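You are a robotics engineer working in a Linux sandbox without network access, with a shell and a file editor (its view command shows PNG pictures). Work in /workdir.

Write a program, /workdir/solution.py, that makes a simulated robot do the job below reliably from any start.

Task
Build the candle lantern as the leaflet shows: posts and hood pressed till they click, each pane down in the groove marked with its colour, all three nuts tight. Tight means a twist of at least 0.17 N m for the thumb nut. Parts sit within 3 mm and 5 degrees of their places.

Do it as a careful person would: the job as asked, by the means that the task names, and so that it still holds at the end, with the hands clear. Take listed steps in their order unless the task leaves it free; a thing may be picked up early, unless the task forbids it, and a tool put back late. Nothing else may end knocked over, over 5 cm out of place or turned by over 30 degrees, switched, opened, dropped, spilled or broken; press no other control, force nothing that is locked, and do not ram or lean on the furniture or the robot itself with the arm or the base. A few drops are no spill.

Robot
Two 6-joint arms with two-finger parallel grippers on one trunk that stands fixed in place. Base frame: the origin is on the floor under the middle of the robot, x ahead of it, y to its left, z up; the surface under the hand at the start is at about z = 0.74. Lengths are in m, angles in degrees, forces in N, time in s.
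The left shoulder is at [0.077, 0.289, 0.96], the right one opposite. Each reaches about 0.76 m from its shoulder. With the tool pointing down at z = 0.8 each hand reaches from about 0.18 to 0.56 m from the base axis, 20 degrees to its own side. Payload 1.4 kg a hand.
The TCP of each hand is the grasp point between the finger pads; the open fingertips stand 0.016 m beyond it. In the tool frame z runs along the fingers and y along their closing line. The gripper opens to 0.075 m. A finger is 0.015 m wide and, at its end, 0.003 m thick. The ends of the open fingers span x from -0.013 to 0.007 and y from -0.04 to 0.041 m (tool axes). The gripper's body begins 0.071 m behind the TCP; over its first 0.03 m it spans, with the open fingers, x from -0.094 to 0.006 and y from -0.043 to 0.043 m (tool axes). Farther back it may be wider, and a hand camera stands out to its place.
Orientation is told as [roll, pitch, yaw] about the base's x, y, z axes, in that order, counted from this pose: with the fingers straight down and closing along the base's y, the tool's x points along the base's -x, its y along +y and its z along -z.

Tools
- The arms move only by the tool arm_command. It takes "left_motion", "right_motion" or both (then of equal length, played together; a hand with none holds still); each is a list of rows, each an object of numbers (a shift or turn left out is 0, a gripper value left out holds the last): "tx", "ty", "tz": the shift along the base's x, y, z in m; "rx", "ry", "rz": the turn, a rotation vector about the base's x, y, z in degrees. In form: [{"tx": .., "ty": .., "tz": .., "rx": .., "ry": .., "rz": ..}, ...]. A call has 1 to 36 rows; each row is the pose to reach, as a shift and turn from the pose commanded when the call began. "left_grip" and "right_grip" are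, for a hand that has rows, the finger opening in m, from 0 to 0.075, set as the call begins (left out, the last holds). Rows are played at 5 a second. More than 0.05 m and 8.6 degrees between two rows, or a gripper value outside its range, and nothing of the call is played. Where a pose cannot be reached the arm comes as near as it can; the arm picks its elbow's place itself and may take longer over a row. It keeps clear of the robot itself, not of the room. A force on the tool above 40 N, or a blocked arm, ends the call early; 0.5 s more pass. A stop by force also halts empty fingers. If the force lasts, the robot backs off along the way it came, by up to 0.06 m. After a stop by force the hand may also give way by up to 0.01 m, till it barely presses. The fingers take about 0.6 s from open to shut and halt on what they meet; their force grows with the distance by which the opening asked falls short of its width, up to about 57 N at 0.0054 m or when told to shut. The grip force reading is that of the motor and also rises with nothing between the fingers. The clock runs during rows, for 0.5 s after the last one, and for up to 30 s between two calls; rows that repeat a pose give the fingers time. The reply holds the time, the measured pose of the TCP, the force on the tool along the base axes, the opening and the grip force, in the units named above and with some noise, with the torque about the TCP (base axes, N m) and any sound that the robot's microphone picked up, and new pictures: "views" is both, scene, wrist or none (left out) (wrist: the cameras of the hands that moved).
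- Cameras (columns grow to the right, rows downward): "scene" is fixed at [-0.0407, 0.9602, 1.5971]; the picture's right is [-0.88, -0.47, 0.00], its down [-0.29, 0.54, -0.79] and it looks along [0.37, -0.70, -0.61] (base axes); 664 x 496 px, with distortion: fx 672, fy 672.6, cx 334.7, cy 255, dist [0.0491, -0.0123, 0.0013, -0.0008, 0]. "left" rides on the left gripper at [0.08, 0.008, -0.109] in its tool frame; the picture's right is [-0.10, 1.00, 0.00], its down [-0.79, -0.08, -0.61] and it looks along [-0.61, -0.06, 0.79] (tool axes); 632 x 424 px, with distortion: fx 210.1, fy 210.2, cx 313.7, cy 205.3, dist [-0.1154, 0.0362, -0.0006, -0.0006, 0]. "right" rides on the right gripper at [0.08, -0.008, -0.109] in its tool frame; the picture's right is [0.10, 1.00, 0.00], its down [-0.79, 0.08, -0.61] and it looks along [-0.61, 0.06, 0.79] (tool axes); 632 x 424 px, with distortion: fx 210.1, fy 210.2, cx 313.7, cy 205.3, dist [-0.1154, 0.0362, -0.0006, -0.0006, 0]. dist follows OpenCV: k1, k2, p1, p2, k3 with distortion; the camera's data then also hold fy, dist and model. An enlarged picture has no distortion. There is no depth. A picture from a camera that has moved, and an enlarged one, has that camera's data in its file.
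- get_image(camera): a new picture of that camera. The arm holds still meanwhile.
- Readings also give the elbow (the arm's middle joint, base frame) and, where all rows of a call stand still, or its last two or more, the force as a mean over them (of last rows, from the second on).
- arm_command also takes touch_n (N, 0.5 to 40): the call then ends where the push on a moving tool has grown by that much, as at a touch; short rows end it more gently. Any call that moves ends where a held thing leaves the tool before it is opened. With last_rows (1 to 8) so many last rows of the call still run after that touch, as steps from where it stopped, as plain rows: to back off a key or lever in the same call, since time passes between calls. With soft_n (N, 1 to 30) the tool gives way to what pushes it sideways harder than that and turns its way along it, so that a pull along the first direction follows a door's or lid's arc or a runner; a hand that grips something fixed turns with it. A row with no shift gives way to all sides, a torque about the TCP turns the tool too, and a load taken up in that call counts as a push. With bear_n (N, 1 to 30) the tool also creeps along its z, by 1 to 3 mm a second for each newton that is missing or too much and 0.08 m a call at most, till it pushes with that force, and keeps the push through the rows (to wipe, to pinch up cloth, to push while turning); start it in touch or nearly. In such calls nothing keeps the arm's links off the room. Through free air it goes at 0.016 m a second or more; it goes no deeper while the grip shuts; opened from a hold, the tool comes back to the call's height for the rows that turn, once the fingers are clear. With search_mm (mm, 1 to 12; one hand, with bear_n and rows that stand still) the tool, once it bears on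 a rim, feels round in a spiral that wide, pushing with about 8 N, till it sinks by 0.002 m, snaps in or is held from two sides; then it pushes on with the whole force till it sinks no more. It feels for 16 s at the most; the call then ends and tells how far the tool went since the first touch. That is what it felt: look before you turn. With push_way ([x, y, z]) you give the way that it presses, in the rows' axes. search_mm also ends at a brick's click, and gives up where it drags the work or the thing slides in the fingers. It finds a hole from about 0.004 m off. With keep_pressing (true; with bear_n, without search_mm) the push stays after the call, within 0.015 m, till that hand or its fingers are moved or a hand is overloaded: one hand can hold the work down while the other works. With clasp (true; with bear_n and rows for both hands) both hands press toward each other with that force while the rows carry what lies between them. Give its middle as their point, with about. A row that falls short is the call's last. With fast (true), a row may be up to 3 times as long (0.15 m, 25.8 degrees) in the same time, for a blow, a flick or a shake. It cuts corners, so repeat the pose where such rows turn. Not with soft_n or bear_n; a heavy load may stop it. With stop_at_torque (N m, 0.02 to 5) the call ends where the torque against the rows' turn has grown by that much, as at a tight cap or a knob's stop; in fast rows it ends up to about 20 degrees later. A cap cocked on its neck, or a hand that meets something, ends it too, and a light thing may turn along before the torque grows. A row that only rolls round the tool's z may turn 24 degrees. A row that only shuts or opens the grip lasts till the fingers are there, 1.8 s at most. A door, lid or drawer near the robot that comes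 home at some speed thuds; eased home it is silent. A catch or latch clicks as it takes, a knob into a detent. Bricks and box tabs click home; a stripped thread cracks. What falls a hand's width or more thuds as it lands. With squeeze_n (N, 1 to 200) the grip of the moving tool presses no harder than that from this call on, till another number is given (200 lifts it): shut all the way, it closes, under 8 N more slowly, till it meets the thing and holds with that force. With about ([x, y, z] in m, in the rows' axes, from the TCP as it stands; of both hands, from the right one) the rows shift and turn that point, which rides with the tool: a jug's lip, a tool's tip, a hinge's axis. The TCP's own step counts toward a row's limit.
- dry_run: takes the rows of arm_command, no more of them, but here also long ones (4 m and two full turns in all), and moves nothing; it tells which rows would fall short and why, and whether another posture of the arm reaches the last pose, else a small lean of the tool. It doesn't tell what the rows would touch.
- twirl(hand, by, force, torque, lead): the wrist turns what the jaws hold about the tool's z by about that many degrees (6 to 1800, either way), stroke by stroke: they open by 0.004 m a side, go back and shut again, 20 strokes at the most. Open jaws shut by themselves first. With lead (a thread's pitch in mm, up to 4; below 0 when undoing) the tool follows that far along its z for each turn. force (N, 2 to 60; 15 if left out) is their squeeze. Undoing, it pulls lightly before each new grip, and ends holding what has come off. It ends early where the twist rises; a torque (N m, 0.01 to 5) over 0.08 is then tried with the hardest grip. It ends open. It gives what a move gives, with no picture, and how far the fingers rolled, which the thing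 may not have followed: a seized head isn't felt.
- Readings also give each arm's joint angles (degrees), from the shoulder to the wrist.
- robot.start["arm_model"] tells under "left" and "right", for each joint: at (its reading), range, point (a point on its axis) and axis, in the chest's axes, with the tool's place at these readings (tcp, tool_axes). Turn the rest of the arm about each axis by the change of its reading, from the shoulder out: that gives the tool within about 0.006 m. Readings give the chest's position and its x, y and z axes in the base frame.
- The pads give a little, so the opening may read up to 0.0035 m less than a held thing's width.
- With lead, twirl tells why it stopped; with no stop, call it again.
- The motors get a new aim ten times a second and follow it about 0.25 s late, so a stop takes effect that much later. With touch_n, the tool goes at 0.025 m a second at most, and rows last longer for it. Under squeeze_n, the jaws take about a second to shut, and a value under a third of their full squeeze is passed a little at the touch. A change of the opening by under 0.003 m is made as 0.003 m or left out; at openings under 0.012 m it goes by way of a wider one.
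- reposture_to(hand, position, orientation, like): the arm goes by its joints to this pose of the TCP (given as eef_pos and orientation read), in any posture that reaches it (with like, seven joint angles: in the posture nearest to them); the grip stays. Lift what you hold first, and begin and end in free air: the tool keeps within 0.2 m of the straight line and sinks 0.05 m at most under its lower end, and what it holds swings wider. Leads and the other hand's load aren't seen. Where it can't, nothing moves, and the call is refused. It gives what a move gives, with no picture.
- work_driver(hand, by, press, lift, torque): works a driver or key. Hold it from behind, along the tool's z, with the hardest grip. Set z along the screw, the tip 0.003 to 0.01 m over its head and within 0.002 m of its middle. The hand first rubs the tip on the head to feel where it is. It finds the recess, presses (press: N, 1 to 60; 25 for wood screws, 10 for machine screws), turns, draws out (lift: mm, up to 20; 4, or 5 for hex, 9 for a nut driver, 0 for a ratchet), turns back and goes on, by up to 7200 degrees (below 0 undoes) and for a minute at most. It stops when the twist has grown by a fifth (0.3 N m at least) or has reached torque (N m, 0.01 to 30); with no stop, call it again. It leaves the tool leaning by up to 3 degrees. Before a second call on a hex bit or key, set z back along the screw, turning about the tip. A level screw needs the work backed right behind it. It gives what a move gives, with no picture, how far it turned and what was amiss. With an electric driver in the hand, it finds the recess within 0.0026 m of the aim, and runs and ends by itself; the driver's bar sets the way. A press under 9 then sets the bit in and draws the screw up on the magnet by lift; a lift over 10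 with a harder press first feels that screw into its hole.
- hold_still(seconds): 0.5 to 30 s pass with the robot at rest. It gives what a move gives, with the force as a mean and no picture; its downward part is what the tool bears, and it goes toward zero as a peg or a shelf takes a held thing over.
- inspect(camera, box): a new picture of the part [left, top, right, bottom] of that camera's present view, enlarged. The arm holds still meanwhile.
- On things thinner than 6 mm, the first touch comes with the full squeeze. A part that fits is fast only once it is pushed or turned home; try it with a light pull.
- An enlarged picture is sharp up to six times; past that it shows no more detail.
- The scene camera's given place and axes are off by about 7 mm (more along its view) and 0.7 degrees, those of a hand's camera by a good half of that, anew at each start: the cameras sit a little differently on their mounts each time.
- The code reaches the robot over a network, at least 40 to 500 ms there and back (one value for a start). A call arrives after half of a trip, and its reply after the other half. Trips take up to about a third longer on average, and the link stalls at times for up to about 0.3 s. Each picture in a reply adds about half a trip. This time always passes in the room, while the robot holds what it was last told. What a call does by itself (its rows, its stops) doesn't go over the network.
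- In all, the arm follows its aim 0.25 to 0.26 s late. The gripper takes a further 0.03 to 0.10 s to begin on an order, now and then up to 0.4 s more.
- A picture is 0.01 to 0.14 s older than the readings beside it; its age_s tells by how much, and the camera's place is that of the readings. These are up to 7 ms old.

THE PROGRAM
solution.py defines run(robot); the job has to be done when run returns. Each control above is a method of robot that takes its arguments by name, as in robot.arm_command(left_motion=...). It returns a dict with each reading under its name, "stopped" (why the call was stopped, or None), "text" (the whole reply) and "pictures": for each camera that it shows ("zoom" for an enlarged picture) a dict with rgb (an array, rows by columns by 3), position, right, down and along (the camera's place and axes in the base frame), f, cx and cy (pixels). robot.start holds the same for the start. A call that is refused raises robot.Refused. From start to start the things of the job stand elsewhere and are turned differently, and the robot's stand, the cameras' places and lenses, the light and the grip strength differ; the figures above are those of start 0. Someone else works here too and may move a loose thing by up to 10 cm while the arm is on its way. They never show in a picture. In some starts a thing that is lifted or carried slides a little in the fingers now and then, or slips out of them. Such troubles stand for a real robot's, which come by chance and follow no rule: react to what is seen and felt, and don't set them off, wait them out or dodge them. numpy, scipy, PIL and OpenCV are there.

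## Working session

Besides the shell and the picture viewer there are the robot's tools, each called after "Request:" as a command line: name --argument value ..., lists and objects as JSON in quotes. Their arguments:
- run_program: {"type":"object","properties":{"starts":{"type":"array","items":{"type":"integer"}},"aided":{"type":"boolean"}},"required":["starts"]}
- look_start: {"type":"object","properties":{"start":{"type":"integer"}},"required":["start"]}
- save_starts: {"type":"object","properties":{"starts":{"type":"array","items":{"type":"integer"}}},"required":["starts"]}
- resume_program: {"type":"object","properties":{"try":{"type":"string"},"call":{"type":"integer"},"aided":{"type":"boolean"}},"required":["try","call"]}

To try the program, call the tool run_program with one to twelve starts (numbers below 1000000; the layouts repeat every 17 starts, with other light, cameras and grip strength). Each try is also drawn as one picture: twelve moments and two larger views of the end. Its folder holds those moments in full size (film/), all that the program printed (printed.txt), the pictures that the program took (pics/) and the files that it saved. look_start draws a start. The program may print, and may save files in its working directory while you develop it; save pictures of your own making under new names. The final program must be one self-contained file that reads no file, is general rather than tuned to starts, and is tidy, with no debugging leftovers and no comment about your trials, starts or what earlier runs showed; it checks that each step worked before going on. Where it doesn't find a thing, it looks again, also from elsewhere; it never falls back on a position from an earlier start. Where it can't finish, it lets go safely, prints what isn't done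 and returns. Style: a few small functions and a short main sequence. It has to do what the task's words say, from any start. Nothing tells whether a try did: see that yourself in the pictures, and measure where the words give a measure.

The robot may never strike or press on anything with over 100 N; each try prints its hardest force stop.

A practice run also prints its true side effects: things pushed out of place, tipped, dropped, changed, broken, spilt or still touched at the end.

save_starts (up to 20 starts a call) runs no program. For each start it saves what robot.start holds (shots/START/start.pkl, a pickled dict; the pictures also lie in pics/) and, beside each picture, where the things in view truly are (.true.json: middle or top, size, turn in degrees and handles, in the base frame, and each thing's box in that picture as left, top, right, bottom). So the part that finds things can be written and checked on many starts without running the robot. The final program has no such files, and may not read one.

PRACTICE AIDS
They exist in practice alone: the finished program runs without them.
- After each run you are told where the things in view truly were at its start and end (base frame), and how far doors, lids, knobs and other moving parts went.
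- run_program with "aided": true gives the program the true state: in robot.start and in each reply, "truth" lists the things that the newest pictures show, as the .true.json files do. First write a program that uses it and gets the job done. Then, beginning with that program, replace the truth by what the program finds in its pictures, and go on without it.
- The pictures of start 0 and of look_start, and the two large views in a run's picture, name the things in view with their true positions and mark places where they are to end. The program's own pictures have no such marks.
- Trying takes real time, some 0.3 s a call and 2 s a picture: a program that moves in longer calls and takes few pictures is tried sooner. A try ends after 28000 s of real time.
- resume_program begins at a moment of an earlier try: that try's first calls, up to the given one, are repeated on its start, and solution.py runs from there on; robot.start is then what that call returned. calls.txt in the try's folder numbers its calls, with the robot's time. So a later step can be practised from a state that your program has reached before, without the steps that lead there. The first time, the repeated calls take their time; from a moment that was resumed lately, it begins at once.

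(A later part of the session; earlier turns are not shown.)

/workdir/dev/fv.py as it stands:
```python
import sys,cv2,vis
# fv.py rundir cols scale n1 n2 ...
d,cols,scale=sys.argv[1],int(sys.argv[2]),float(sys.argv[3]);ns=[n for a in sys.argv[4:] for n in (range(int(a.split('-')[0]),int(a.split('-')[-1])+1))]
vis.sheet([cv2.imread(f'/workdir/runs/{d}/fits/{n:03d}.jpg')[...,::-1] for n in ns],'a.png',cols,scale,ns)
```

```bash
cd /workdir; cat src/c_vision.py src/f_survey.py
```

```text
# ---------------------------------------------------------------- fitting wire models to pictures

class View:
    """An enlarged picture, the place of its camera, and the robot's own solids in it."""

    def __init__(self, picture, camera):
        self.focal, self.centre = picture['f'], np.array([picture['cx'], picture['cy']])
        self.light = cv2.GaussianBlur((picture['rgb'].astype('f4') / 255) ** 2, (0, 0), 0.8)
        self.size = np.array(self.light.shape[1::-1])
        self.camera, self.posture = camera, camera.posture(picture)
        self.place, self.blur, self.hiders, self.maps = camera.placed(self.posture)[0], np.zeros((6, 6)), [], {}

    def project(self, points):
        seen = apply(inverse(self.place), points)
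        return seen[..., :2] / np.maximum(seen[..., 2:], 0.01) * self.focal + self.centre

    def shows(self, pixels):
        return ((pixels > 3) & (pixels < self.size - 4)).all(-1)

    def gather(self, maps, layers, points):
        """The values of maps (of any scale) at points; 0 outside the picture."""
        pixels = self.project(points)
        index = ((pixels + 0.5) * maps.shape[2] / self.size[0]).astype(int)
        index = np.clip(index, 0, np.array(maps.shape[:0:-1]) - 1)
        return np.where(self.shows(pixels), maps[layers, index[..., 1], index[..., 0]], 0).astype('f4')

    def edge_maps(self, blur, contrast):
        """Blurred maps of the edges' strength, for eight directions."""
        if (blur, contrast) not in self.maps:
            scale = 1 if blur < 4 else 0.5
            image = cv2.resize(255 * np.sqrt(self.light), None, fx=scale, fy=scale, interpolation=cv2.INTER_AREA)
            gx, gy = (cv2.Sobel(image, -1, *order, scale=1 / 8) for order in ((1, 0), (0, 1)))
            xx, yy, xy = (np.einsum('ijk,ijk->ij', a, b) for a, b in ((gx, gx), (gy, gy), (gx, gy)))
            power, angle = (xx + yy) / (image.mean(2) + 30) ** 2, np.arctan2(2 * xy, xx - yy)
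            strength = power / (power + contrast ** 2)
            layers = (strength * np.exp(6 * np.cos(angle - np.float32(k * np.pi / 4)) - 6) for k in range(8))
            layers = (cv2.GaussianBlur(cv2.GaussianBlur(m, (0, 0), 1) ** 2, (0, 0), blur * scale) for m in layers)
            self.maps[blur, contrast] = np.sqrt(np.array(list(layers)) * blur * scale).astype('f2')
        return self.maps[blur, contrast]

    def tint(self, hue):
        """A map of how well each pixel's colour goes with a material."""
        colour = np.sqrt(self.light)
        colour *= 0.5 / np.median(colour[::4, ::4], (0, 1))
        red, green, blue = colour.transpose(2, 0, 1)
        strength = (colour.max(2) - colour.min(2)) / (colour.max(2) + 0.05)
        if hue == WAX:
            small = cv2.resize(np.uint8(200 * np.minimum(green, 1.2)), None, fx=1 / 8, fy=1 / 8)
            around = cv2.resize(cv2.medianBlur(small, 15), green.shape[::-1]) / 200
            return np.clip(2 - 5 * strength, 0, 1) * np.clip(7 * green / (around + 0.01) - 6.9, 0, 1)
        if hue == WALNUT:
            return np.clip(4.5 - 10 * red, 0, 1) * np.clip(12 * (red - blue) / (red + 0.05), 0, 1)
        if hue == GLASS:
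            return np.clip(5 * strength - 0.7, 0, 1)
        shade = (green - blue) / np.maximum(red - blue, 0.01)
        return np.clip(5 * strength - 0.7, 0, 1) * np.exp(-((shade - hue) / 0.3) ** 2)

    def crossings(self, pixels, normals, reach, contrast):
        """Offsets and strengths of the picture's edges along short lines through pixels."""
        steps = np.arange(-reach - 2, reach + 2.1, 0.5)
        spots = pixels[:, None] + steps[:, None] * normals[:, None]
        along = normals[:, None, ::-1] * (1, -1)
        profile = sum(cv2.remap(self.light, (spots + k * along).astype('f4'), None, cv2.INTER_LINEAR,
                                borderMode=cv2.BORDER_REPLICATE) for k in (-1.5, 0, 1.5)) / 3
        slope, level = norm(profile[:, 2:] - profile[:, :-2]), profile[:, 2:-2].mean(2) + 1e-4
        a, b, c = slope[:, :-2], slope[:, 1:-1], slope[:, 2:]
        power, peak = (b / (2 * level + 0.235 * np.sqrt(level))) ** 2, (b > a) & (b >= c)
        offsets = steps[2:-2] + 0.25 * (a - c) / np.minimum(a - 2 * b + c, -1e-6)
        return offsets * peak, power / (power + contrast ** 2) * peak


class Outline:
    """The edge points of a shape that one view shows."""

    def __init__(self, view, shape, place, hiders=()):
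        eye = view.place[:3, 3]
        self.view, self.contrast = view, shape.contrast
        self.points, self.ways = shape.outline(apply(inverse(place), eye))
        spots = apply(place, self.points)
        keep = view.shows(view.project(spots)) & ((spots - eye) @ view.place[:3, 2] > 0.02)
        keep &= abs((unit(spots - eye) * (self.ways @ place[:3, :3].T)).sum(1)) < 0.98
        keep[keep] &= ~hidden(self.points[keep], apply(inverse(place), eye), shape.solids)
        keep[keep] &= ~hidden(spots[keep], eye, [*hiders, *view.hiders])
        self.points, self.ways = self.points[keep], self.ways[keep]

    def drawn(self, place):
        """Pixels, the edges' normals there, and how the pixels move as the place is nudged."""
        view, local = self.view, inverse(self.view.place) @ place
        seen = apply(local, self.points)
        slopes = (local[:2, :3] - seen[:, :2, None] / seen[:, 2:, None] * local[2, :3]) * view.focal / seen[:, 2:, None]
        normals = unit(np.einsum('nij,nj->ni', slopes, self.ways))[:, ::-1] * (1, -1)
        slopes = np.concatenate([slopes, np.cross(self.points[:, None], slopes)], 2)
        return view.project(apply(place, self.points)), normals, slopes

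    def sample(self, place, count):
        """Some of the points, with the layer of the edge maps that each belongs to."""
        some = np.random.default_rng(0).permutation(len(self.points))[:count]
        normals = self.drawn(place)[1][some]
        return self.points[some], np.round(np.arctan2(normals[:, 1], normals[:, 0]) * 8 / np.pi).astype(int) % 8

    def measure(self, place, width):
        """For each point: the slope of its offset, the offset of the nearest edge, and a weight."""
        pixels, normals, slopes = self.drawn(place)
        offsets, strengths = self.view.crossings(pixels, normals, int(2.5 * width) + 1, self.contrast)
        weights = strengths ** 2 * np.exp(-0.5 * (offsets / width) ** 2)
        best = np.arange(len(pixels)), weights.argmax(1)
        return np.einsum('ni,nij->nj', normals, slopes), offsets[best], weights[best]


@dataclass
class Fit:
    """A fitted place, how firmly the pictures hold it, and the share of the edges that they show."""
    place: np.ndarray
    firmness: np.ndarray
    quality: float


def outlines(views, shape, place, hiders):
    found = [Outline(view, shape, place, hiders) for view in views]
    return [outline for outline in found if len(outline.points) >= 12]


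def search(traces, place, spread):
    """Try random places within the spread, from coarse to fine, and return the best."""
    random = np.random.default_rng(0)
    samples = [trace.sample(place, 200 // len(traces)) for trace in traces]
    motion = np.concatenate([trace.drawn(place)[2] for trace in traces]) @ spread
    _, reach, ways = np.linalg.svd(motion.reshape(-1, 6) / np.sqrt(len(motion)), full_matrices=False)
    best, scatter = np.zeros((1, 6)), 1.2 * np.eye(6)
    for blur in [b for b in (12, 12, 6, 6, 3, 3, 1.5, 1.5) if b <= max(norm(reach) / 2, 3)]:
        tries = np.r_[best, random.choice(best, 1000) + random.normal(size=(1000, 6)) @ scatter]
        steps = tries @ spread.T
        turns = Rotation.from_rotvec(steps[:, 3:]).as_matrix().transpose(0, 2, 1)
        score = sum(trace.view.gather(trace.view.edge_maps(blur, trace.contrast), layers,
                                      apply(place, points @ turns + steps[:, None, :3])).sum(1)
                    for trace, (points, layers) in zip(traces, samples))
        best = tries[np.argsort(0.004 * (tries ** 2).sum(1) - score / (score.max() + 1e-9))[:30]]
        scatter = np.minimum(0.7 * blur / (reach + 1e-9), 0.5)[:, None] * ways
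    return nudge(place, spread @ best[0])


def fit(views, shape, guess, spread, hiders=()):
    """The place near the guess where the shape's edges lie on those of the pictures.

    The unknowns are a nudge within the spread, and for each view one within its own blur.
    """
    traces = outlines(views, shape, guess, hiders)
    place = search(traces, guess, spread) if traces else guess
    step = np.r_[np.linalg.solve(spread, gap(guess, place)), np.zeros(6 * len(views))]
    local = carry(inverse(guess))
    mixes = {view: np.hstack([spread] + [local @ other.blur * (other is view) for other in views]) for view in views}
    for widths in ((3, 2, 1.5), (1.5, 1, 1, 1)):
        traces = outlines(views, shape, place, hiders)
        if not traces:
            return Fit(guess, np.zeros((6, 6)), 0)
        for width in widths:
            measures = [trace.measure(nudge(guess, mixes[trace.view] @ step), width) for trace in traces]
            slopes, offsets, weights = map(np.concatenate, zip(*measures))
            mixed = np.concatenate([m[0] @ mixes[trace.view] for m, trace in zip(measures, traces)])
            trust = weights / (1.5 * width) ** 2
            step += np.linalg.solve(mixed.T * trust @ mixed + np.eye(len(step)), mixed.T * trust @ offsets - step)
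            place = nudge(guess, spread @ step[:6])
    return Fit(place, slopes.T * trust @ slopes, weights.mean())


def likeness(view, shape, hue, starts, spots):
    """How well colours and edges go with a shape, for each of the starts moved to each of the spots."""
    tint, skin = view.tint(hue)[None], shape.skin[::len(shape.skin) // 30 + 1]
    scores = np.array([view.gather(tint, 0, spots[:, None] + apply(start, skin)).mean(1) for start in starts])
    scores[scores < 0.3] = 0
    patches = np.round(spots[:, :2] / 0.1) @ (1, 100)
    for start, score in zip(starts, scores):
        for patch in np.unique(patches[score > 0]):
            near = (patches == patch) & (score > 0)
            place = pose(spots[near].mean(0)) @ start
            points, layers = Outline(view, shape, place).sample(place, 100)
            edges = view.gather(view.edge_maps(3, shape.contrast), layers, spots[near, None] + apply(start, points))
            score[near] *= edges.sum(1) / (len(points) + 10)
    return scores


def scan(views, shape, hue, starts, spots, hiders):
    """The likeliest places of a shape, as one of the starts moved to one of the spots."""
    scores, counts = np.zeros((len(starts), len(spots))), np.full(len(spots), 0.5)
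    for view in views:
        shown = view.shows(view.project(spots))
        shown[shown] = ~hidden(spots[shown] + 0.015 * UP, view.place[:3, 3], hiders + view.hiders)
        if shown.any():
            scores[:, shown] += likeness(view, shape, hue, starts, spots[shown])
            counts += shown
    scores, places = scores / counts, []
    least = 0.3 * scores.max(initial=0.03)
    while len(places) < 5 and scores.max(initial=0) > least:
        k, spot = np.unravel_index(scores.argmax(), scores.shape)
        places.append(pose(spots[spot]) @ starts[k])
        scores[:, norm(spots - spots[spot]) < max(0.02, 0.4 * np.ptp(shape.skin, axis=0)[:2].min())] = 0
    return places


# ---------------------------------------------------------------- finding things

LANDMARKS = (BASE, ROOF, FRAME, POST_RACK, PANE_RACK)
LOOSE = (CUP, HOOD, NUT, NUT, NUT, CANDLE)
SEEN, SURE = 0.3, 0.42


def table_spots(point, radius, step):
    x, y = np.mgrid[0.24:0.84:step, -0.6:0.6:step]
    spots = np.c_[x.ravel(), y.ravel(), np.full(x.size, TABLE)]
    return spots[norm((spots - point)[:, :2]) < radius]


def clearance(points, obstacles):
    """How far each point lies from the nearest obstacle, seen from above."""
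    return cKDTree(obstacles[:, :2]).query(points[:, :2])[0]


def new_thing(kind, place):
    thing = Thing(kind, place)
    for part, local in RACKED.get(kind, ()):
        Thing(part, place @ local, thing)
    return thing


def upright(place):
    return standing(place[:3, 3], heading(place[:3, 0]))


def candidates(cell, views, thing, point=0, radius=2):
    """Fits of a thing that may stand at any free spot near a point, the best first."""
    kind, shape, hiders = thing.kind, thing.whole(), cell.hiders(thing.family())
    spots = table_spots(point, radius, 0.008 if kind in LANDMARKS else 0.004)
    obstacles = cell.obstacles(thing.family())
    spots = spots[clearance(spots, obstacles[obstacles[:, 2] < TABLE + 0.06]) > 0.01]
    starts = [turned(a) for a in range(0, kind.period, 12)] or [pose()]
    fits = [fit(views, shape, guess, joined(doubt(0.005, 0.002, 0.3, 7), 0.3 * blur_of(views[0], guess)), hiders)
            for guess in scan(views, shape, kind.hue, starts, spots, hiders)]
    return sorted(fits, key=lambda found: -found.quality)


def scene_views(cell):
    for arm in cell.arms:
        park(cell, arm)
    return [cell.look(cell.scene, np.array([0.53, y, TABLE]), 0.3) for y in (0.3, 0, -0.3)]


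def hand_views(cell):
    """Wide pictures of the table from the hands, one place after the other."""
    for x, y, tilt in ((0.48, 0.3, 10), (0.7, 0.35, 35), (0.42, 0.1, 5), (0.64, 0.08, 30)):
        for arm in cell.arms:
            point = np.array([x, y * arm.side, TABLE])
            yield view_from_above(cell, arm, point, 0.24, tilt)


def view_from_above(cell, arm, point, radius, tilt=10):
    for tilt, distance in itertools.product(range(tilt, 70, 5), (0.42, 0.47, 0.37)):
        angles = aloft(arm, gazing(point, distance, bearing_to(arm, point), tilt, 12))
        if angles is not None and strain(angles) < 2:
            make_room(cell, arm, point)
            travel(cell, arm, angles)
            break
    return cell.look(arm, point, radius)


def find_landmarks(cell):
    missing = list(LANDMARKS)
    for views in itertools.chain([scene_views(cell)], ([view] for view in hand_views(cell))):
        things = [new_thing(kind, pose()) for kind in missing]
        finds = [(found, thing) for thing in things for found in candidates(cell, views, thing)]
        for found, thing in sorted(finds, key=lambda find: 0.1 * (find[1].kind is FRAME) - find[0].quality):
            free = clearance(apply(found.place, thing.kind.shape.skin), cell.obstacles()).min() > 0.003
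            if found.quality > SURE and thing.kind in missing and free:
                thing.put(upright(found.place))
                cell.things += thing.family()
                missing.remove(thing.kind)
        if not missing:
            return
    raise Trouble('not found: ' + ', '.join(kind.name for kind in missing))


def note_scene(cell):
    """Let the fixed camera see the large things."""
    for thing in cell.things:
        if thing.kind in (BASE, ROOF, FRAME, POST_RACK):
            view = cell.look(cell.scene, thing.skin, 0.03)
            found = cell.fit(thing, [view], joined(blur_of(view, thing.place), doubt(0.004, 0.001, 0.1, 1.5)))
            if found.quality > SURE:
                cell.note(view, thing, found)
                cell.calibrate()


def calibrate_arm(cell, arm, random):
    """Look at the fingers and at the large things, each time from where there is most to learn."""
    marks = cell.all(BASE) + [t for t in cell.things if t.kind in (ROOF, FRAME, POST_RACK) and t.place[1, 3] * arm.side > 0]
    choices = []
    for thing, point in [(t, t.middle) for t in marks] * 150:
        sample = random.uniform((0.22, -80, 0, 5, -35), (0.36, 80, 55, 22, 35))
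        angles = aloft(arm, gazing(point, sample[0], bearing_to(arm, point) + sample[1], *sample[2:]))
        if angles is not None and strain(angles) < 2:
            slopes = carry(inverse(thing.place)) @ arm.placed((angles, np.zeros(6)))[1]
            choices.append((thing, angles, np.linalg.solve(doubt(0.0005, 0.0005, 0.15, 0.15), slopes)))

    def worth(choice):
        thing, angles, slopes = choice
        news, known = slopes @ arm.spread, sum(s.thing is thing and s.camera is arm for s in cell.sightings)
        return (np.linalg.slogdet(np.eye(6) + news @ news.T)[1] - 0.5 * abs(angles - arm.angles).max()
                - known * (0.5 if thing.kind is BASE else 1.5))

    for count in range(22):
        done = [s for s in cell.sightings if s.camera is arm]
        if len(done) >= 15:
            return
        choice = max((c for c in choices if count > 2 or c[0].kind is BASE), key=worth)
        choices = [c for c in choices if c is not choice]
        thing, angles, _ = choice
        travel(cell, arm, angles, WIDE)
        if sum(s.thing is None for s in done) < 2:
            view = arm.look(arm.place[:3, 3], 0.045)
            tool = arm.places(*view.posture)[-1]
            found = fit([view], finger_shape(arm.opening), tool, doubt(0.004, 0.005, 0.4, 0.4))
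            if found.quality > SEEN:
                cell.note(view, None, found)
        view = cell.look(arm, thing.skin, 0.04 if count < 2 else 0.015)
        found = cell.fit(thing, [view], joined(blur_of(view, thing.place), doubt(0.004, 0.001, 0.1, 1.5)))
        if found.quality > SEEN:
            cell.note(view, thing, found)
            cell.calibrate()
    raise Trouble(f'the {arm.name} camera does not make out the parts')


def close_views(cell, thing):
    """Pictures of a thing from near by, the most promising first."""
    point, choices = thing.middle, []
    hiders, skin = cell.hiders(thing.family()), apply(thing.place, thing.kind.shape.skin[::7])
    for arm, yaw, tilt, distance in itertools.product(cell.arms, (0, -35, 35), (5, 20, 35, 50), (0.27, 0.33, 0.4)):
        tool = gazing(point, distance, bearing_to(arm, point) + yaw, tilt, 12)
        angles = None if arm.children else aloft(arm, tool)
        if angles is not None:
            blocked = hidden(skin, (tool @ arm.mount)[:3, 3], hiders).mean()
            choices.append((5 * blocked + 10 * distance + 0.3 * strain(angles) - point[1] * arm.side, arm, angles))
    for _, arm, angles in sorted(choices, key=lambda choice: choice[0])[:12:3]:
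        make_room(cell, arm, point)
        travel(cell, arm, angles, WIDE)
        yield cell.look(arm, thing.skin, 0.03)


def make_room(cell, arm, point):
    """Park the other arm if its hand is near a point that this one is going to."""
    other = cell.other(arm)
    if norm((other.place[:3, 3] - point)[:2]) < 0.3 or other.place[1, 3] * other.side < 0.15:
        park(cell, other)


def settle(cell, thing, changes):
    """Tell a thing's place from those that these changes give, which look nearly the same."""
    shape, hiders, scores = thing.whole(), cell.hiders(thing.family()), np.zeros(len(changes))
    for view in close_views(cell, thing):
        found = cell.fit(thing, [view], joined(blur_of(view, thing.place), doubt(0.008, 0.001, 0.1, 2)))
        if found.quality > SEEN:
            thing.put(upright(found.place))
            scores += [Outline(view, shape, p, hiders).measure(p, 1)[2].mean() for p in found.place @ changes]
        say('settle',scores)  #DEV
        if np.ptp(np.sort(scores)[-2:]) > 0.015:
            return thing.put(thing.place @ changes[scores.argmax()])
    raise Trouble(f'it is unclear how the {thing.kind.name} stands')


def redness(view, points, hiders):
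    """Above 0 where most of the points that show are orange, below 0 where they are teal."""
    points = points[view.shows(view.project(points)) & ~hidden(points, view.place[:3, 3], hiders + view.hiders)]
    red, green = (view.gather(view.light.transpose(2, 0, 1), k, points) for k in (0, 1))
    return np.clip(3 * (red - green) / (red + green + 1e-3) - 0.3, -0.7, 0.7).sum() / (len(points) + 3)


def read_colours(cell, thing, patches):
    """Whether each patch (its points, and the solids that spoil its look) is orange."""
    votes = np.zeros(len(patches))
    for view in close_views(cell, thing):
        found = cell.fit(thing, [view], joined(blur_of(view, thing.place), doubt(0.002, 0.001, 0.1, 1)))
        shift, eye = found.place @ inverse(thing.place), view.place[:3, 3]
        for k, (points, others) in enumerate(patches):
            points = apply(shift, points)
            votes[k] += redness(view, points[~hidden(2 * points - eye, eye, others)], cell.hiders(thing.family()))
        say('votes',votes)  #DEV
        if abs(votes).min() > 0.3:
            return votes > 0
    raise Trouble(f'the colours on the {thing.kind.name} are unclear')


def sort_colours(cell):
    base, (rack,), panes = cell.lantern, cell.all(PANE_RACK), cell.all(PANE)
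    mark = np.r_[oblong(0.002, 0.012, 0.016), oblong(0.002, 0.007, 0.016), oblong(0.002, 0.002, 0.016)]
    marks = read_colours(cell, base, [(apply(base.place @ corner(a, MARK_RADIUS, 0), mark), []) for a in SIDES])
    cell.marks = dict(zip(SIDES, marks))
    face = np.array([(0, y, z) for y in np.linspace(-0.023, 0.023, 9) for z in np.linspace(0.04, 0.122, 14)])
    patches = [(apply(pane.place, face), [PANE.shape.solids[0].at(p.place) for p in panes if p is not pane])
               for pane in panes]
    for pane, orange in zip(panes, read_colours(cell, rack, patches)):
        pane.orange = orange
    if sum(marks) != sum(pane.orange for pane in panes):
        raise Trouble('the panes do not match the marks')


def find_edge(cell, views):
    """The table's front edge is where its bright top begins."""
    x, y = np.mgrid[0.15:0.45:0.002, -0.4:0.4:0.02]
    points, rises = np.stack([x, y, np.full(x.shape, TABLE)], -1), 0
    for view in views:
        light = view.gather(view.light.transpose(2, 0, 1), 1, points)
        rise = (light[4:] - light[:-4]) / (light[4:] + light[:-4] + 0.02)
        rises += np.where(np.minimum(light[4:], light[:-4]) > 0, np.clip(rise, -0.5, 0.5), 0).sum(1)
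    cell.edge = x[2 + rises.argmax(), 0]


def find_loose(cell):
    missing, views, more = list(LOOSE), scene_views(cell), hand_views(cell)
    for count in (4, 2, 2):
        views += itertools.islice(more, count)
        for kind in dict.fromkeys(missing):
            for found in candidates(cell, views, Thing(kind, pose())):
                free = clearance(apply(found.place, kind.shape.skin), cell.obstacles()).min() > 0.001
                if kind in missing and free and found.quality > SURE:
                    cell.things.append(Thing(kind, upright(found.place)))
                    missing.remove(kind)
        if not missing:
            return find_edge(cell, views)
    raise Trouble('not found: ' + ', '.join(kind.name for kind in missing))


def survey(cell):
    random = np.random.default_rng(0)
    find_landmarks(cell)
    note_scene(cell)
    for arm in cell.arms:
        calibrate_arm(cell, arm, random)
        park(cell, arm)
    for kind in (BASE, ROOF):
        settle(cell, *cell.all(kind), [pose(), turned(60)])
    settle(cell, *cell.all(PANE_RACK), [pose((k * PITCH, 0, 0)) for k in (-1, 0, 1)])
    settle(cell, *cell.all(POST_RACK), [pose((0, k * PITCH, 0)) @ turned(a) for k in (-1, 0, 1) for a in (0, 180)])
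    sort_colours(cell)
    find_loose(cell)
```

```bash
cd /workdir; head -118 runs/012_start9/log.txt | grep -v glide | cut -c1-170 | tail -50; echo; tail -32 runs/012_start12/log.txt | cut -c1-170; cat runs/012_start9/printed.txt | tail -40; ls runs/012_start9
```

```text
[c23 47s cpu21] travel left cost 0.00 rows 17 of 1
[c25 52s cpu22]   fit#30 calibrate_arm frame left q=0.66 at [0.6417 0.2929 0.7402] d [-0.1  1.8  0.2] [ 0.1 -0.1  0.1]
[c25 52s cpu22] travel left cost 0.00 rows 13 of 1
[c27 55s cpu22]   fit#31 calibrate_arm base left q=0.71 at [0.5159 0.0772 0.7397] d [-0.3  0.  -0.3] [-0.2  0.  -0.1]
[c27 55s cpu22] travel left cost 0.00 rows 5 of 1
[c29 58s cpu22]   fit#32 calibrate_arm base left q=0.70 at [0.517 0.078 0.74 ] d [ 0.5  0.7 -0. ] [-0.1  0.1  0.1]
[c29 58s cpu22] travel left cost 0.00 rows 16 of 1
[c31 62s cpu23]   fit#33 calibrate_arm base left q=0.70 at [0.5152 0.0752 0.7406] d [-1.5 -2.2  0.6] [-0.   0.1 -0.2]
[c31 62s cpu23] travel left cost 0.00 rows 12 of 1
[c33 66s cpu23]   fit#34 calibrate_arm frame left q=0.67 at [0.6421 0.2906 0.7404] d [ 0.4 -0.6  0.4] [ 0.  -0.2 -0. ]
[c33 66s cpu23] travel left cost 0.00 rows 15 of 1
[c35 70s cpu23]   fit#35 calibrate_arm base left q=0.71 at [0.5163 0.0763 0.74  ] d [-0.2 -0.8 -0. ] [ 0.1  0.1 -0.2]
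[c35 70s cpu24] travel left cost 0.00 rows 7 of 1
[c37 72s cpu24]   fit#36 calibrate_arm base left q=0.70 at [0.5179 0.0782 0.7403] d [1.3 1.2 0.3] [ 0.2 -0.   0.1]
[c37 72s cpu24] travel left cost 0.00 rows 10 of 1
[c39 76s cpu24]   fit#37 calibrate_arm base left q=0.71 at [0.5167 0.0768 0.7405] d [ 0.1 -0.3  0.5] [ 0.  -0.  -0.1]
[c39 76s cpu24] travel left cost 0.00 rows 20 of 1
[c40 81s cpu24] travel right cost 0.00 rows 23 of 1
[c42 87s cpu25]   fit#38 calibrate_arm base right q=0.90 at [0.4997 0.0445 0.9533] d [ 0.4  4.  -3. ] [0.4 0.4 0.3]
[c43 87s cpu25]   fit#39 calibrate_arm base right q=0.72 at [0.5164 0.0763 0.7281] d [ -0.4  -0.7 -11.9] [-0.9  1.   2.5]
[c43 87s cpu25] travel right cost 0.00 rows 10 of 1
[c45 90s cpu25]   fit#40 calibrate_arm base right q=0.92 at [0.3773 0.0385 0.9661] d [ 0.  0. -0.] [ 0.1 -0.   0.2]
[c46 90s cpu26]   fit#41 calibrate_arm base right q=0.72 at [0.5192 0.0795 0.741 ] d [-0.1 -0.4  1. ] [ 0.3 -0.1  0. ]
[c46 90s cpu26] travel right cost 0.00 rows 20 of 1
[c48 96s cpu26]   fit#42 calibrate_arm base right q=0.74 at [0.5204 0.0795 0.739 ] d [ 0.6 -0.4 -1. ] [-0.4 -0.   0. ]
[c48 96s cpu26] travel right cost 0.00 rows 13 of 1
[c50 100s cpu26]   fit#43 calibrate_arm post rack right q=0.66 at [ 0.4844 -0.1842  0.7404] d [-0.5 -3.4  0.4] [-0.   0.3 -0.2]
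[c50 100s cpu27] travel right cost 0.00 rows 23 of 1
[c52 106s cpu27]   fit#44 calibrate_arm post rack right q=0.75 at [ 0.4864 -0.1801  0.7399] d [ 2.2  2.1 -0.1] [ 0.2 -0.2  0.5]
[c52 106s cpu27] travel right cost 0.00 rows 12 of 1
[c54 110s cpu27]   fit#45 calibrate_arm roof right q=0.75 at [ 0.6688 -0.1662  0.7407] d [-0.4  1.8  0.7] [0.1 0.  0.2]
[c54 110s cpu27] travel right cost 0.00 rows 13 of 1
[c56 113s cpu28]   fit#46 calibrate_arm roof right q=0.68 at [ 0.6695 -0.1668  0.7406] d [0.5 0.9 0.6] [-0.1 -0.1  0.2]
[c56 113s cpu28] travel right cost 0.00 rows 15 of 1
[c58 118s cpu28]   fit#47 calibrate_arm base right q=0.71 at [0.5208 0.0782 0.7405] d [ 0.5 -1.5  0.5] [-0.   0.  -0.1]
[c58 118s cpu28] travel right cost 0.00 rows 13 of 1
[c60 122s cpu28]   fit#48 calibrate_arm post rack right q=0.68 at [ 0.4856 -0.1822  0.7386] d [ 0.2 -0.5 -1.4] [-0.   0.  -0.1]
[c60 122s cpu29] travel right cost 0.00 rows 12 of 1
[c62 125s cpu29]   fit#49 calibrate_arm base right q=0.71 at [0.5191 0.0807 0.7399] d [-1.4  0.8 -0.1] [0.1 0.1 0. ]
[c62 125s cpu29] travel right cost 0.00 rows 12 of 1
[c64 129s cpu29]   fit#50 calibrate_arm base right q=0.70 at [0.5212 0.0792 0.7405] d [ 0.8 -0.6  0.5] [ 0.1  0.  -0. ]
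[c64 129s cpu29] travel right cost 0.00 rows 9 of 1
[c66 132s cpu30]   fit#51 calibrate_arm base right q=0.70 at [0.5209 0.0786 0.7401] d [ 0.6 -1.1  0.1] [ 0.   0.1 -0.1]
[c66 132s cpu30] travel right cost 0.00 rows 14 of 1
[c68 136s cpu30]   fit#52 calibrate_arm roof right q=0.69 at [ 0.6698 -0.168   0.7406] d [ 0.3 -1.   0.6] [-0. -0. -0.]
[c68 136s cpu30] travel right cost 0.00 rows 19 of 1
[c69 141s cpu30] travel left cost 0.00 rows 18 of 1
[c71 146s cpu31]   fit#53 settle base left q=0.72 at [0.5192 0.0779 0.7398] d [-1.1 -1.7 -0.2] [-0.1 -0.  -0.3]
[c71 146s cpu31] settle [0.7178 0.4834]
[c71 146s cpu31] travel left cost 0.00 rows 18 of 1

[c67 135s cpu30]     glide right miss [ 0.11 -0.55  0.04 -0.04 -0.1  -0.32] lead [-1.  1. -1. -1.  1.  1.] mm [ 0.1  0.2 -3. ]
[c68 135s cpu30]   fit#51 calibrate_arm roof right q=0.62 at [ 0.5435 -0.1875  0.7406] d [-0.6 -0.7  0.6] [-0. -0.  0.]
[c68 135s cpu30] travel right cost 0.00 rows 13 of 1
[c69 139s cpu30]     glide right miss [-0.13  0.24 -0.14 -0.01  0.16  0.19] lead [ 1.  1. -1.  1.  1.  1.] mm [-0.4 -1.3  0.7]
[c70 139s cpu31]   fit#52 calibrate_arm base right q=0.74 at [0.5079 0.0405 0.7396] d [-0.3 -0.5 -0.4] [-0.   0.1  0.1]
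[c70 139s cpu31] Traceback (most recent call last):
  File "solution.py", line 1784, in run
    cell=Cell(robot);survey(cell);cell.ready=False
                     ~~~~~~^^^^^^
  File "solution.py", line 1305, in survey
    park(cell, arm)
    ~~~~^^^^^^^^^^^
  File "solution.py", line 1049, in park
    travel(cell, arm, arm.solve(tool))
    ~~~~~~^^^^^^^^^^^^^^^^^^^^^^^^^^^^
  File "solution.py", line 1024, in travel
    up, down = ascent(arm, arm.angles), ascent(arm, angles)
                                        ~~~~~~^^^^^^^^^^^^^
  File "solution.py", line 999, in ascent
    tool, path = arm.places(angles)[-1], [angles]
                 ~~~~~~~~~~^^^^^^^^
  File "solution.py", line 736, in places
    return chain(nudge(self.shoulder, self.errors[30:36]), angles + self.slip(self.causes(angles, lag)))
                                                                              ~~~~~~~~~~~^^^^^^^^^^^^^
  File "solution.py", line 728, in causes
    loads = joint_loads(chain(self.shoulder, angles))
                        ~~~~~^^^^^^^^^^^^^^^^^^^^^^^
  File "solution.py", line 599, in chain
    for link, axis, angle in zip(LINKS, AXES, angles):
                             ~~~^^^^^^^^^^^^^^^^^^^^^
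TypeError: 'NoneType' object is not iterable

g.local)]))
    ~~~~~~^^^^^^^^^^^^^^^^^^^^^^^^^^^^^^^^^^^^^^^^^^^^^^^^^^^^^^^^^^^^^^^^^^^^^
  File "solution.py", line 1042, in travel
    raise Trouble('no free way')
<run_path>.Trouble: no free way

calls.txt
ck0102.cell
ck0159.cell
film
film.png
fits
log.txt
pics
printed.txt
solution.py
tape.pkl
```

View /workdir/start0/pics/000_scene.png

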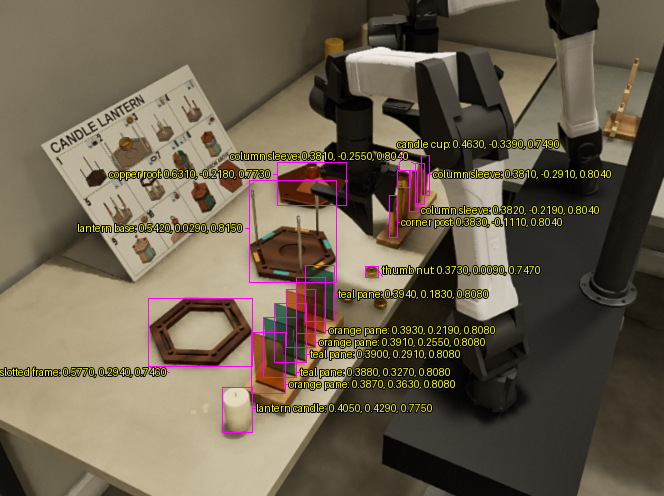

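```bash
cd /workdir; python3 dev/fv.py runs/012_start9 2 1 85 86 87 89; cat runs/012_start9/calls.txt | sed -n 130,160p | cut -c1-200
```

```text
130 262.2 s arm_command
131 263.2 s arm_command
132 265.0 s arm_command
133 270.8 s arm_command
134 270.9 s inspect
135 273.0 s arm_command
136 274.2 s arm_command
137 275.2 s arm_command
138 276.0 s arm_command
139 279.3 s arm_command
140 280.1 s arm_command
141 281.3 s arm_command
142 282.1 s arm_command
143 283.2 s arm_command
144 284.0 s arm_command
145 285.1 s arm_command
146 285.9 s arm_command
147 286.7 s arm_command
148 287.6 s arm_command
149 288.6 s arm_command
150 291.0 s arm_command
151 293.3 s arm_command
152 293.4 s inspect
153 296.2 s arm_command
154 296.3 s inspect
155 301.3 s arm_command
156 307.0 s arm_command
157 307.1 s inspect
158 309.9 s arm_command
159 310.0 s inspect
160 315.4 s arm_command[ WARN:0@0.009] global loadsave.cpp:275 findDecoder imread_('/workdir/runs/runs/012_start9/fits/085.jpg'): can't open/read file: check file path/integrity
Traceback (most recent call last):
  File "/workdir/dev/fv.py", line 4, in <module>
    vis.sheet([cv2.imread(f'/workdir/runs/{d}/fits/{n:03d}.jpg')[...,::-1] for n in ns],'a.png',cols,scale,ns)
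               ~~~~~~~~~~~~~~~~~~~~~~~~~~~~~~~~~~~~~~~~~~~~~~~~~^^^^^^^^^^
TypeError: 'NoneType' object is not subscriptable
```

View /workdir/tmp/a.png

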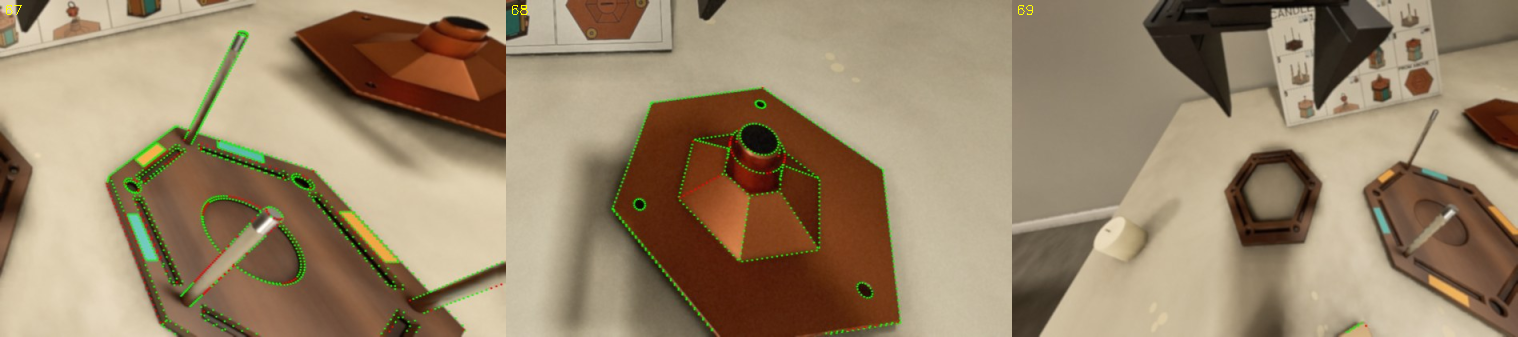

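View /workdir/runs/012_start9/film.png

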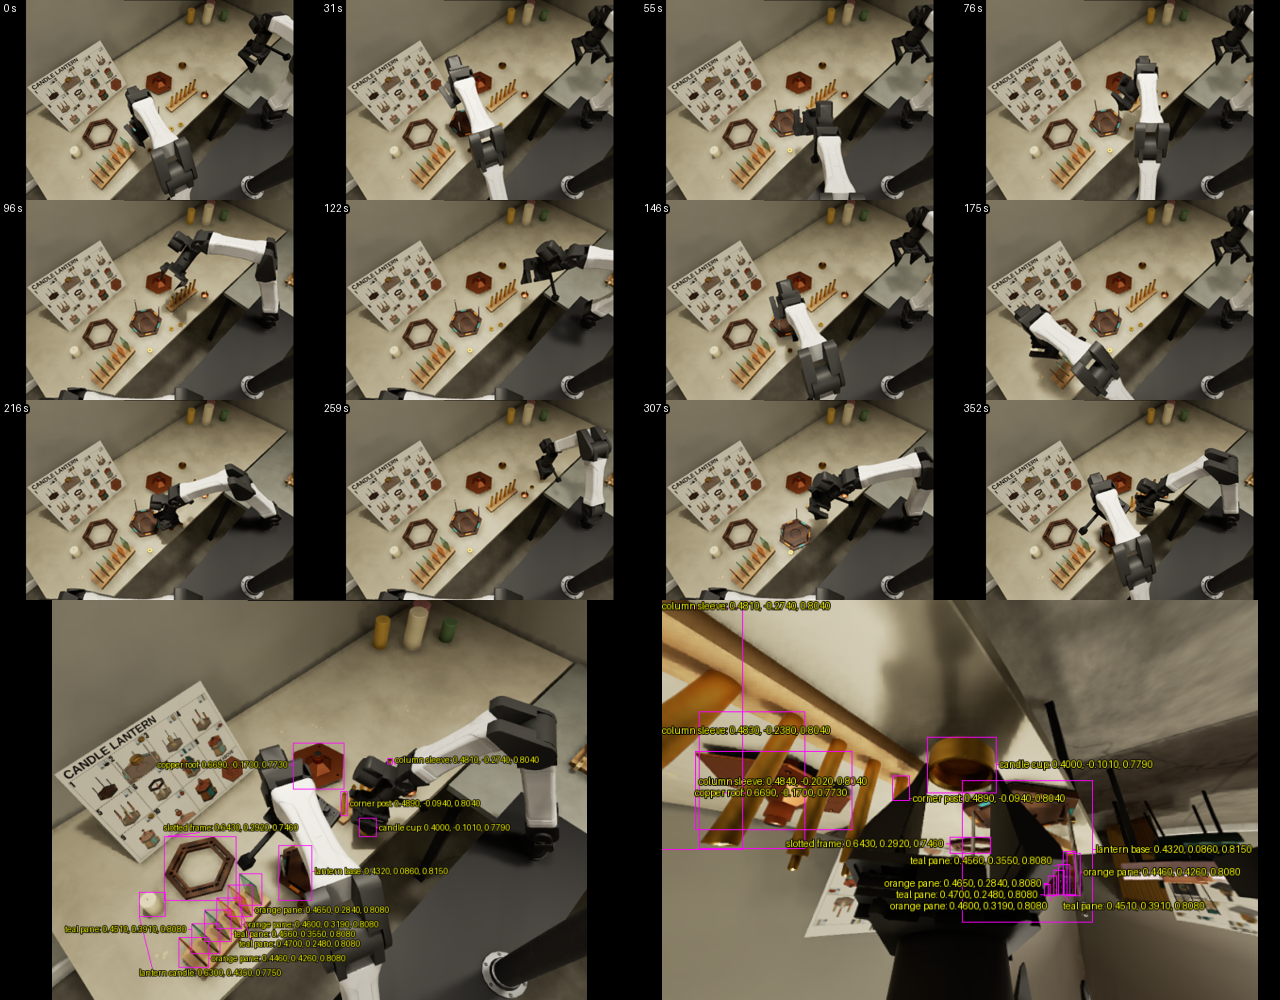

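```bash
cd /workdir; python3 dev/fv.py 012_start9 2 1 85 86 87 89; cat dev/tape.py dev/world.py dev/ed.py dev/s2.py
```

```text
import pickle,cv2,numpy as np
def tape(d):
    f=open(f'/workdir/runs/{d}/tape.pkl','rb');out=[]
    while True:
        try: out.append(pickle.load(f))
        except EOFError: return out
def img(p): return cv2.imdecode(p['rgb'],1)
from lib import *
import lib,json
class R:
    def __init__(s,k): s.start=pickle.load(open(f'/workdir/shots/{k}/start.pkl','rb'))
    def reposture_to(s,**k): return s.start
    def inspect(s,camera,box):
        p=s.start['pictures'][camera];K=np.array([[p['f'],0,p['cx']],[0,p['f'],p['cy']],[0,0,1]])
        return dict(pictures=dict(zoom={**p,'rgb':cv2.undistort(p['rgb'],K,np.array(p['dist']))}))
Dev.out='/workdir/tmp'
def world(k):
    cell=Cell(R(k));T={}
    for c in ('scene','left','right'):
        for t in json.load(open(f'/workdir/shots/{k}/pics/000_{c}.true.json'))['things']: T[t['name'],tuple(t['centre'])]=t
    g=lambda n:[t for (m,_),t in T.items() if n in m]
    for n,kind,off in (('lantern base',BASE,0),('copper roof',ROOF,0),('slotted frame',FRAME,0),('candle cup',CUP,0),('lantern candle',CANDLE,0),('thumb nut',NUT,0)):
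        for t in g(n): cell.things.append(Thing(kind,standing(t['centre'],t['yaw']+off)))
    P=np.array([t['centre'] for t in g('pane')]);assert len(P)==6
    cell.things+=new_thing(PANE_RACK,standing(P.mean(0),g('pane')[0]['yaw']+90)).family()
    S=np.array([t['centre'] for t in g('sleeve')]);yaw=g('sleeve')[0]['yaw']+90;assert len(S)==3
    cell.things+=new_thing(POST_RACK,standing(S.mean(0),yaw)@pose((0,1.5*PITCH,0))).family()
    find_edge(cell,[cell.look(c,np.array([.4,0,.74]),1) for c in (cell.scene,*cell.arms)])
    return cell
if __name__=='__main__':
  for k in range(17):
    try: c=world(k)
    except AssertionError: print(k,'?');continue
    sk=lambda kind:apply(c.all(kind)[0].place,kind.shape.skin)
    a,b=sk(PANE_RACK),sk(POST_RACK)
    print(k,'edge %.3f'%c.edge,'gap y %.3f %.3f'%(b[:,1].max(),a[:,1].min()),'rack x',a[a[:,1].argmin(),0].round(2),b[b[:,1].argmax(),0].round(2),*[(n.name,c.all(n)[0].place[:2,3].round(2).tolist()) for n in (BASE,ROOF,FRAME,CUP,CANDLE) if c.all(n)])
def sub(path,a,b,n=1):
    path='/workdir/src/'+path;s=open(path).read()
    assert a in s,(path,a)
    open(path,'w').write(s.replace(a,b,n))
def cut(path,a,b,new):
    "replace from marker a up to (not including) marker b"
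    path='/workdir/src/'+path;s=open(path).read();i=s.index(a);j=s.index(b,i+1) if b else len(s)
    open(path,'w').write(s[:i]+new+s[j:])
from world import *
for k in map(int,sys.argv[1:]):
    cell=world(k);t0=time.time();goal=station(cell);w=plan_drag(cell,goal)
    o=f'{k} goal {goal[:2,3].round(3)} turn {gap(cell.lantern.place,goal)[5]/DEGREE:.0f} drag {w.cost:.1f}{w.arm and w.arm.name[0]}{w.arm and w.tilt:.0f} ({time.time()-t0:.0f}s)'
    cell.lantern.put(goal);cell.things=[t for t in cell.things if t.kind is not NUT]+[Thing(HOOD,standing((.72,-.38)))]
    for kind in (CUP,CANDLE,SLEEVE,POST,FRAME,PANE,ROOF,HOOD):
        o+=' | '+kind.name;t0=time.time()
        for thing,seat in zip(cell.all(kind),SEATS[kind]):
            w=plan(cell,thing,goal@seat,kind.mouths[0]+HOVER)
            o+=f' {w.cost:.1f}{w.arm.name[0]}{w.tilt:.0f}' if w.arm else ' --'
            if kind in(CUP,CANDLE) and w.cost>4:
                thing.put(next(free_spots(cell,thing)));w=plan(cell,thing,goal@seat,kind.mouths[0]+HOVER);o+=f'>{w.cost:.1f}{w.arm.name[0]}{w.tilt:.0f}' if w.arm else '>--'
            thing.put(goal@seat,cell.lantern)
        o+=f' ({time.time()-t0:.0f}s)'
    print(o,flush=True)
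```

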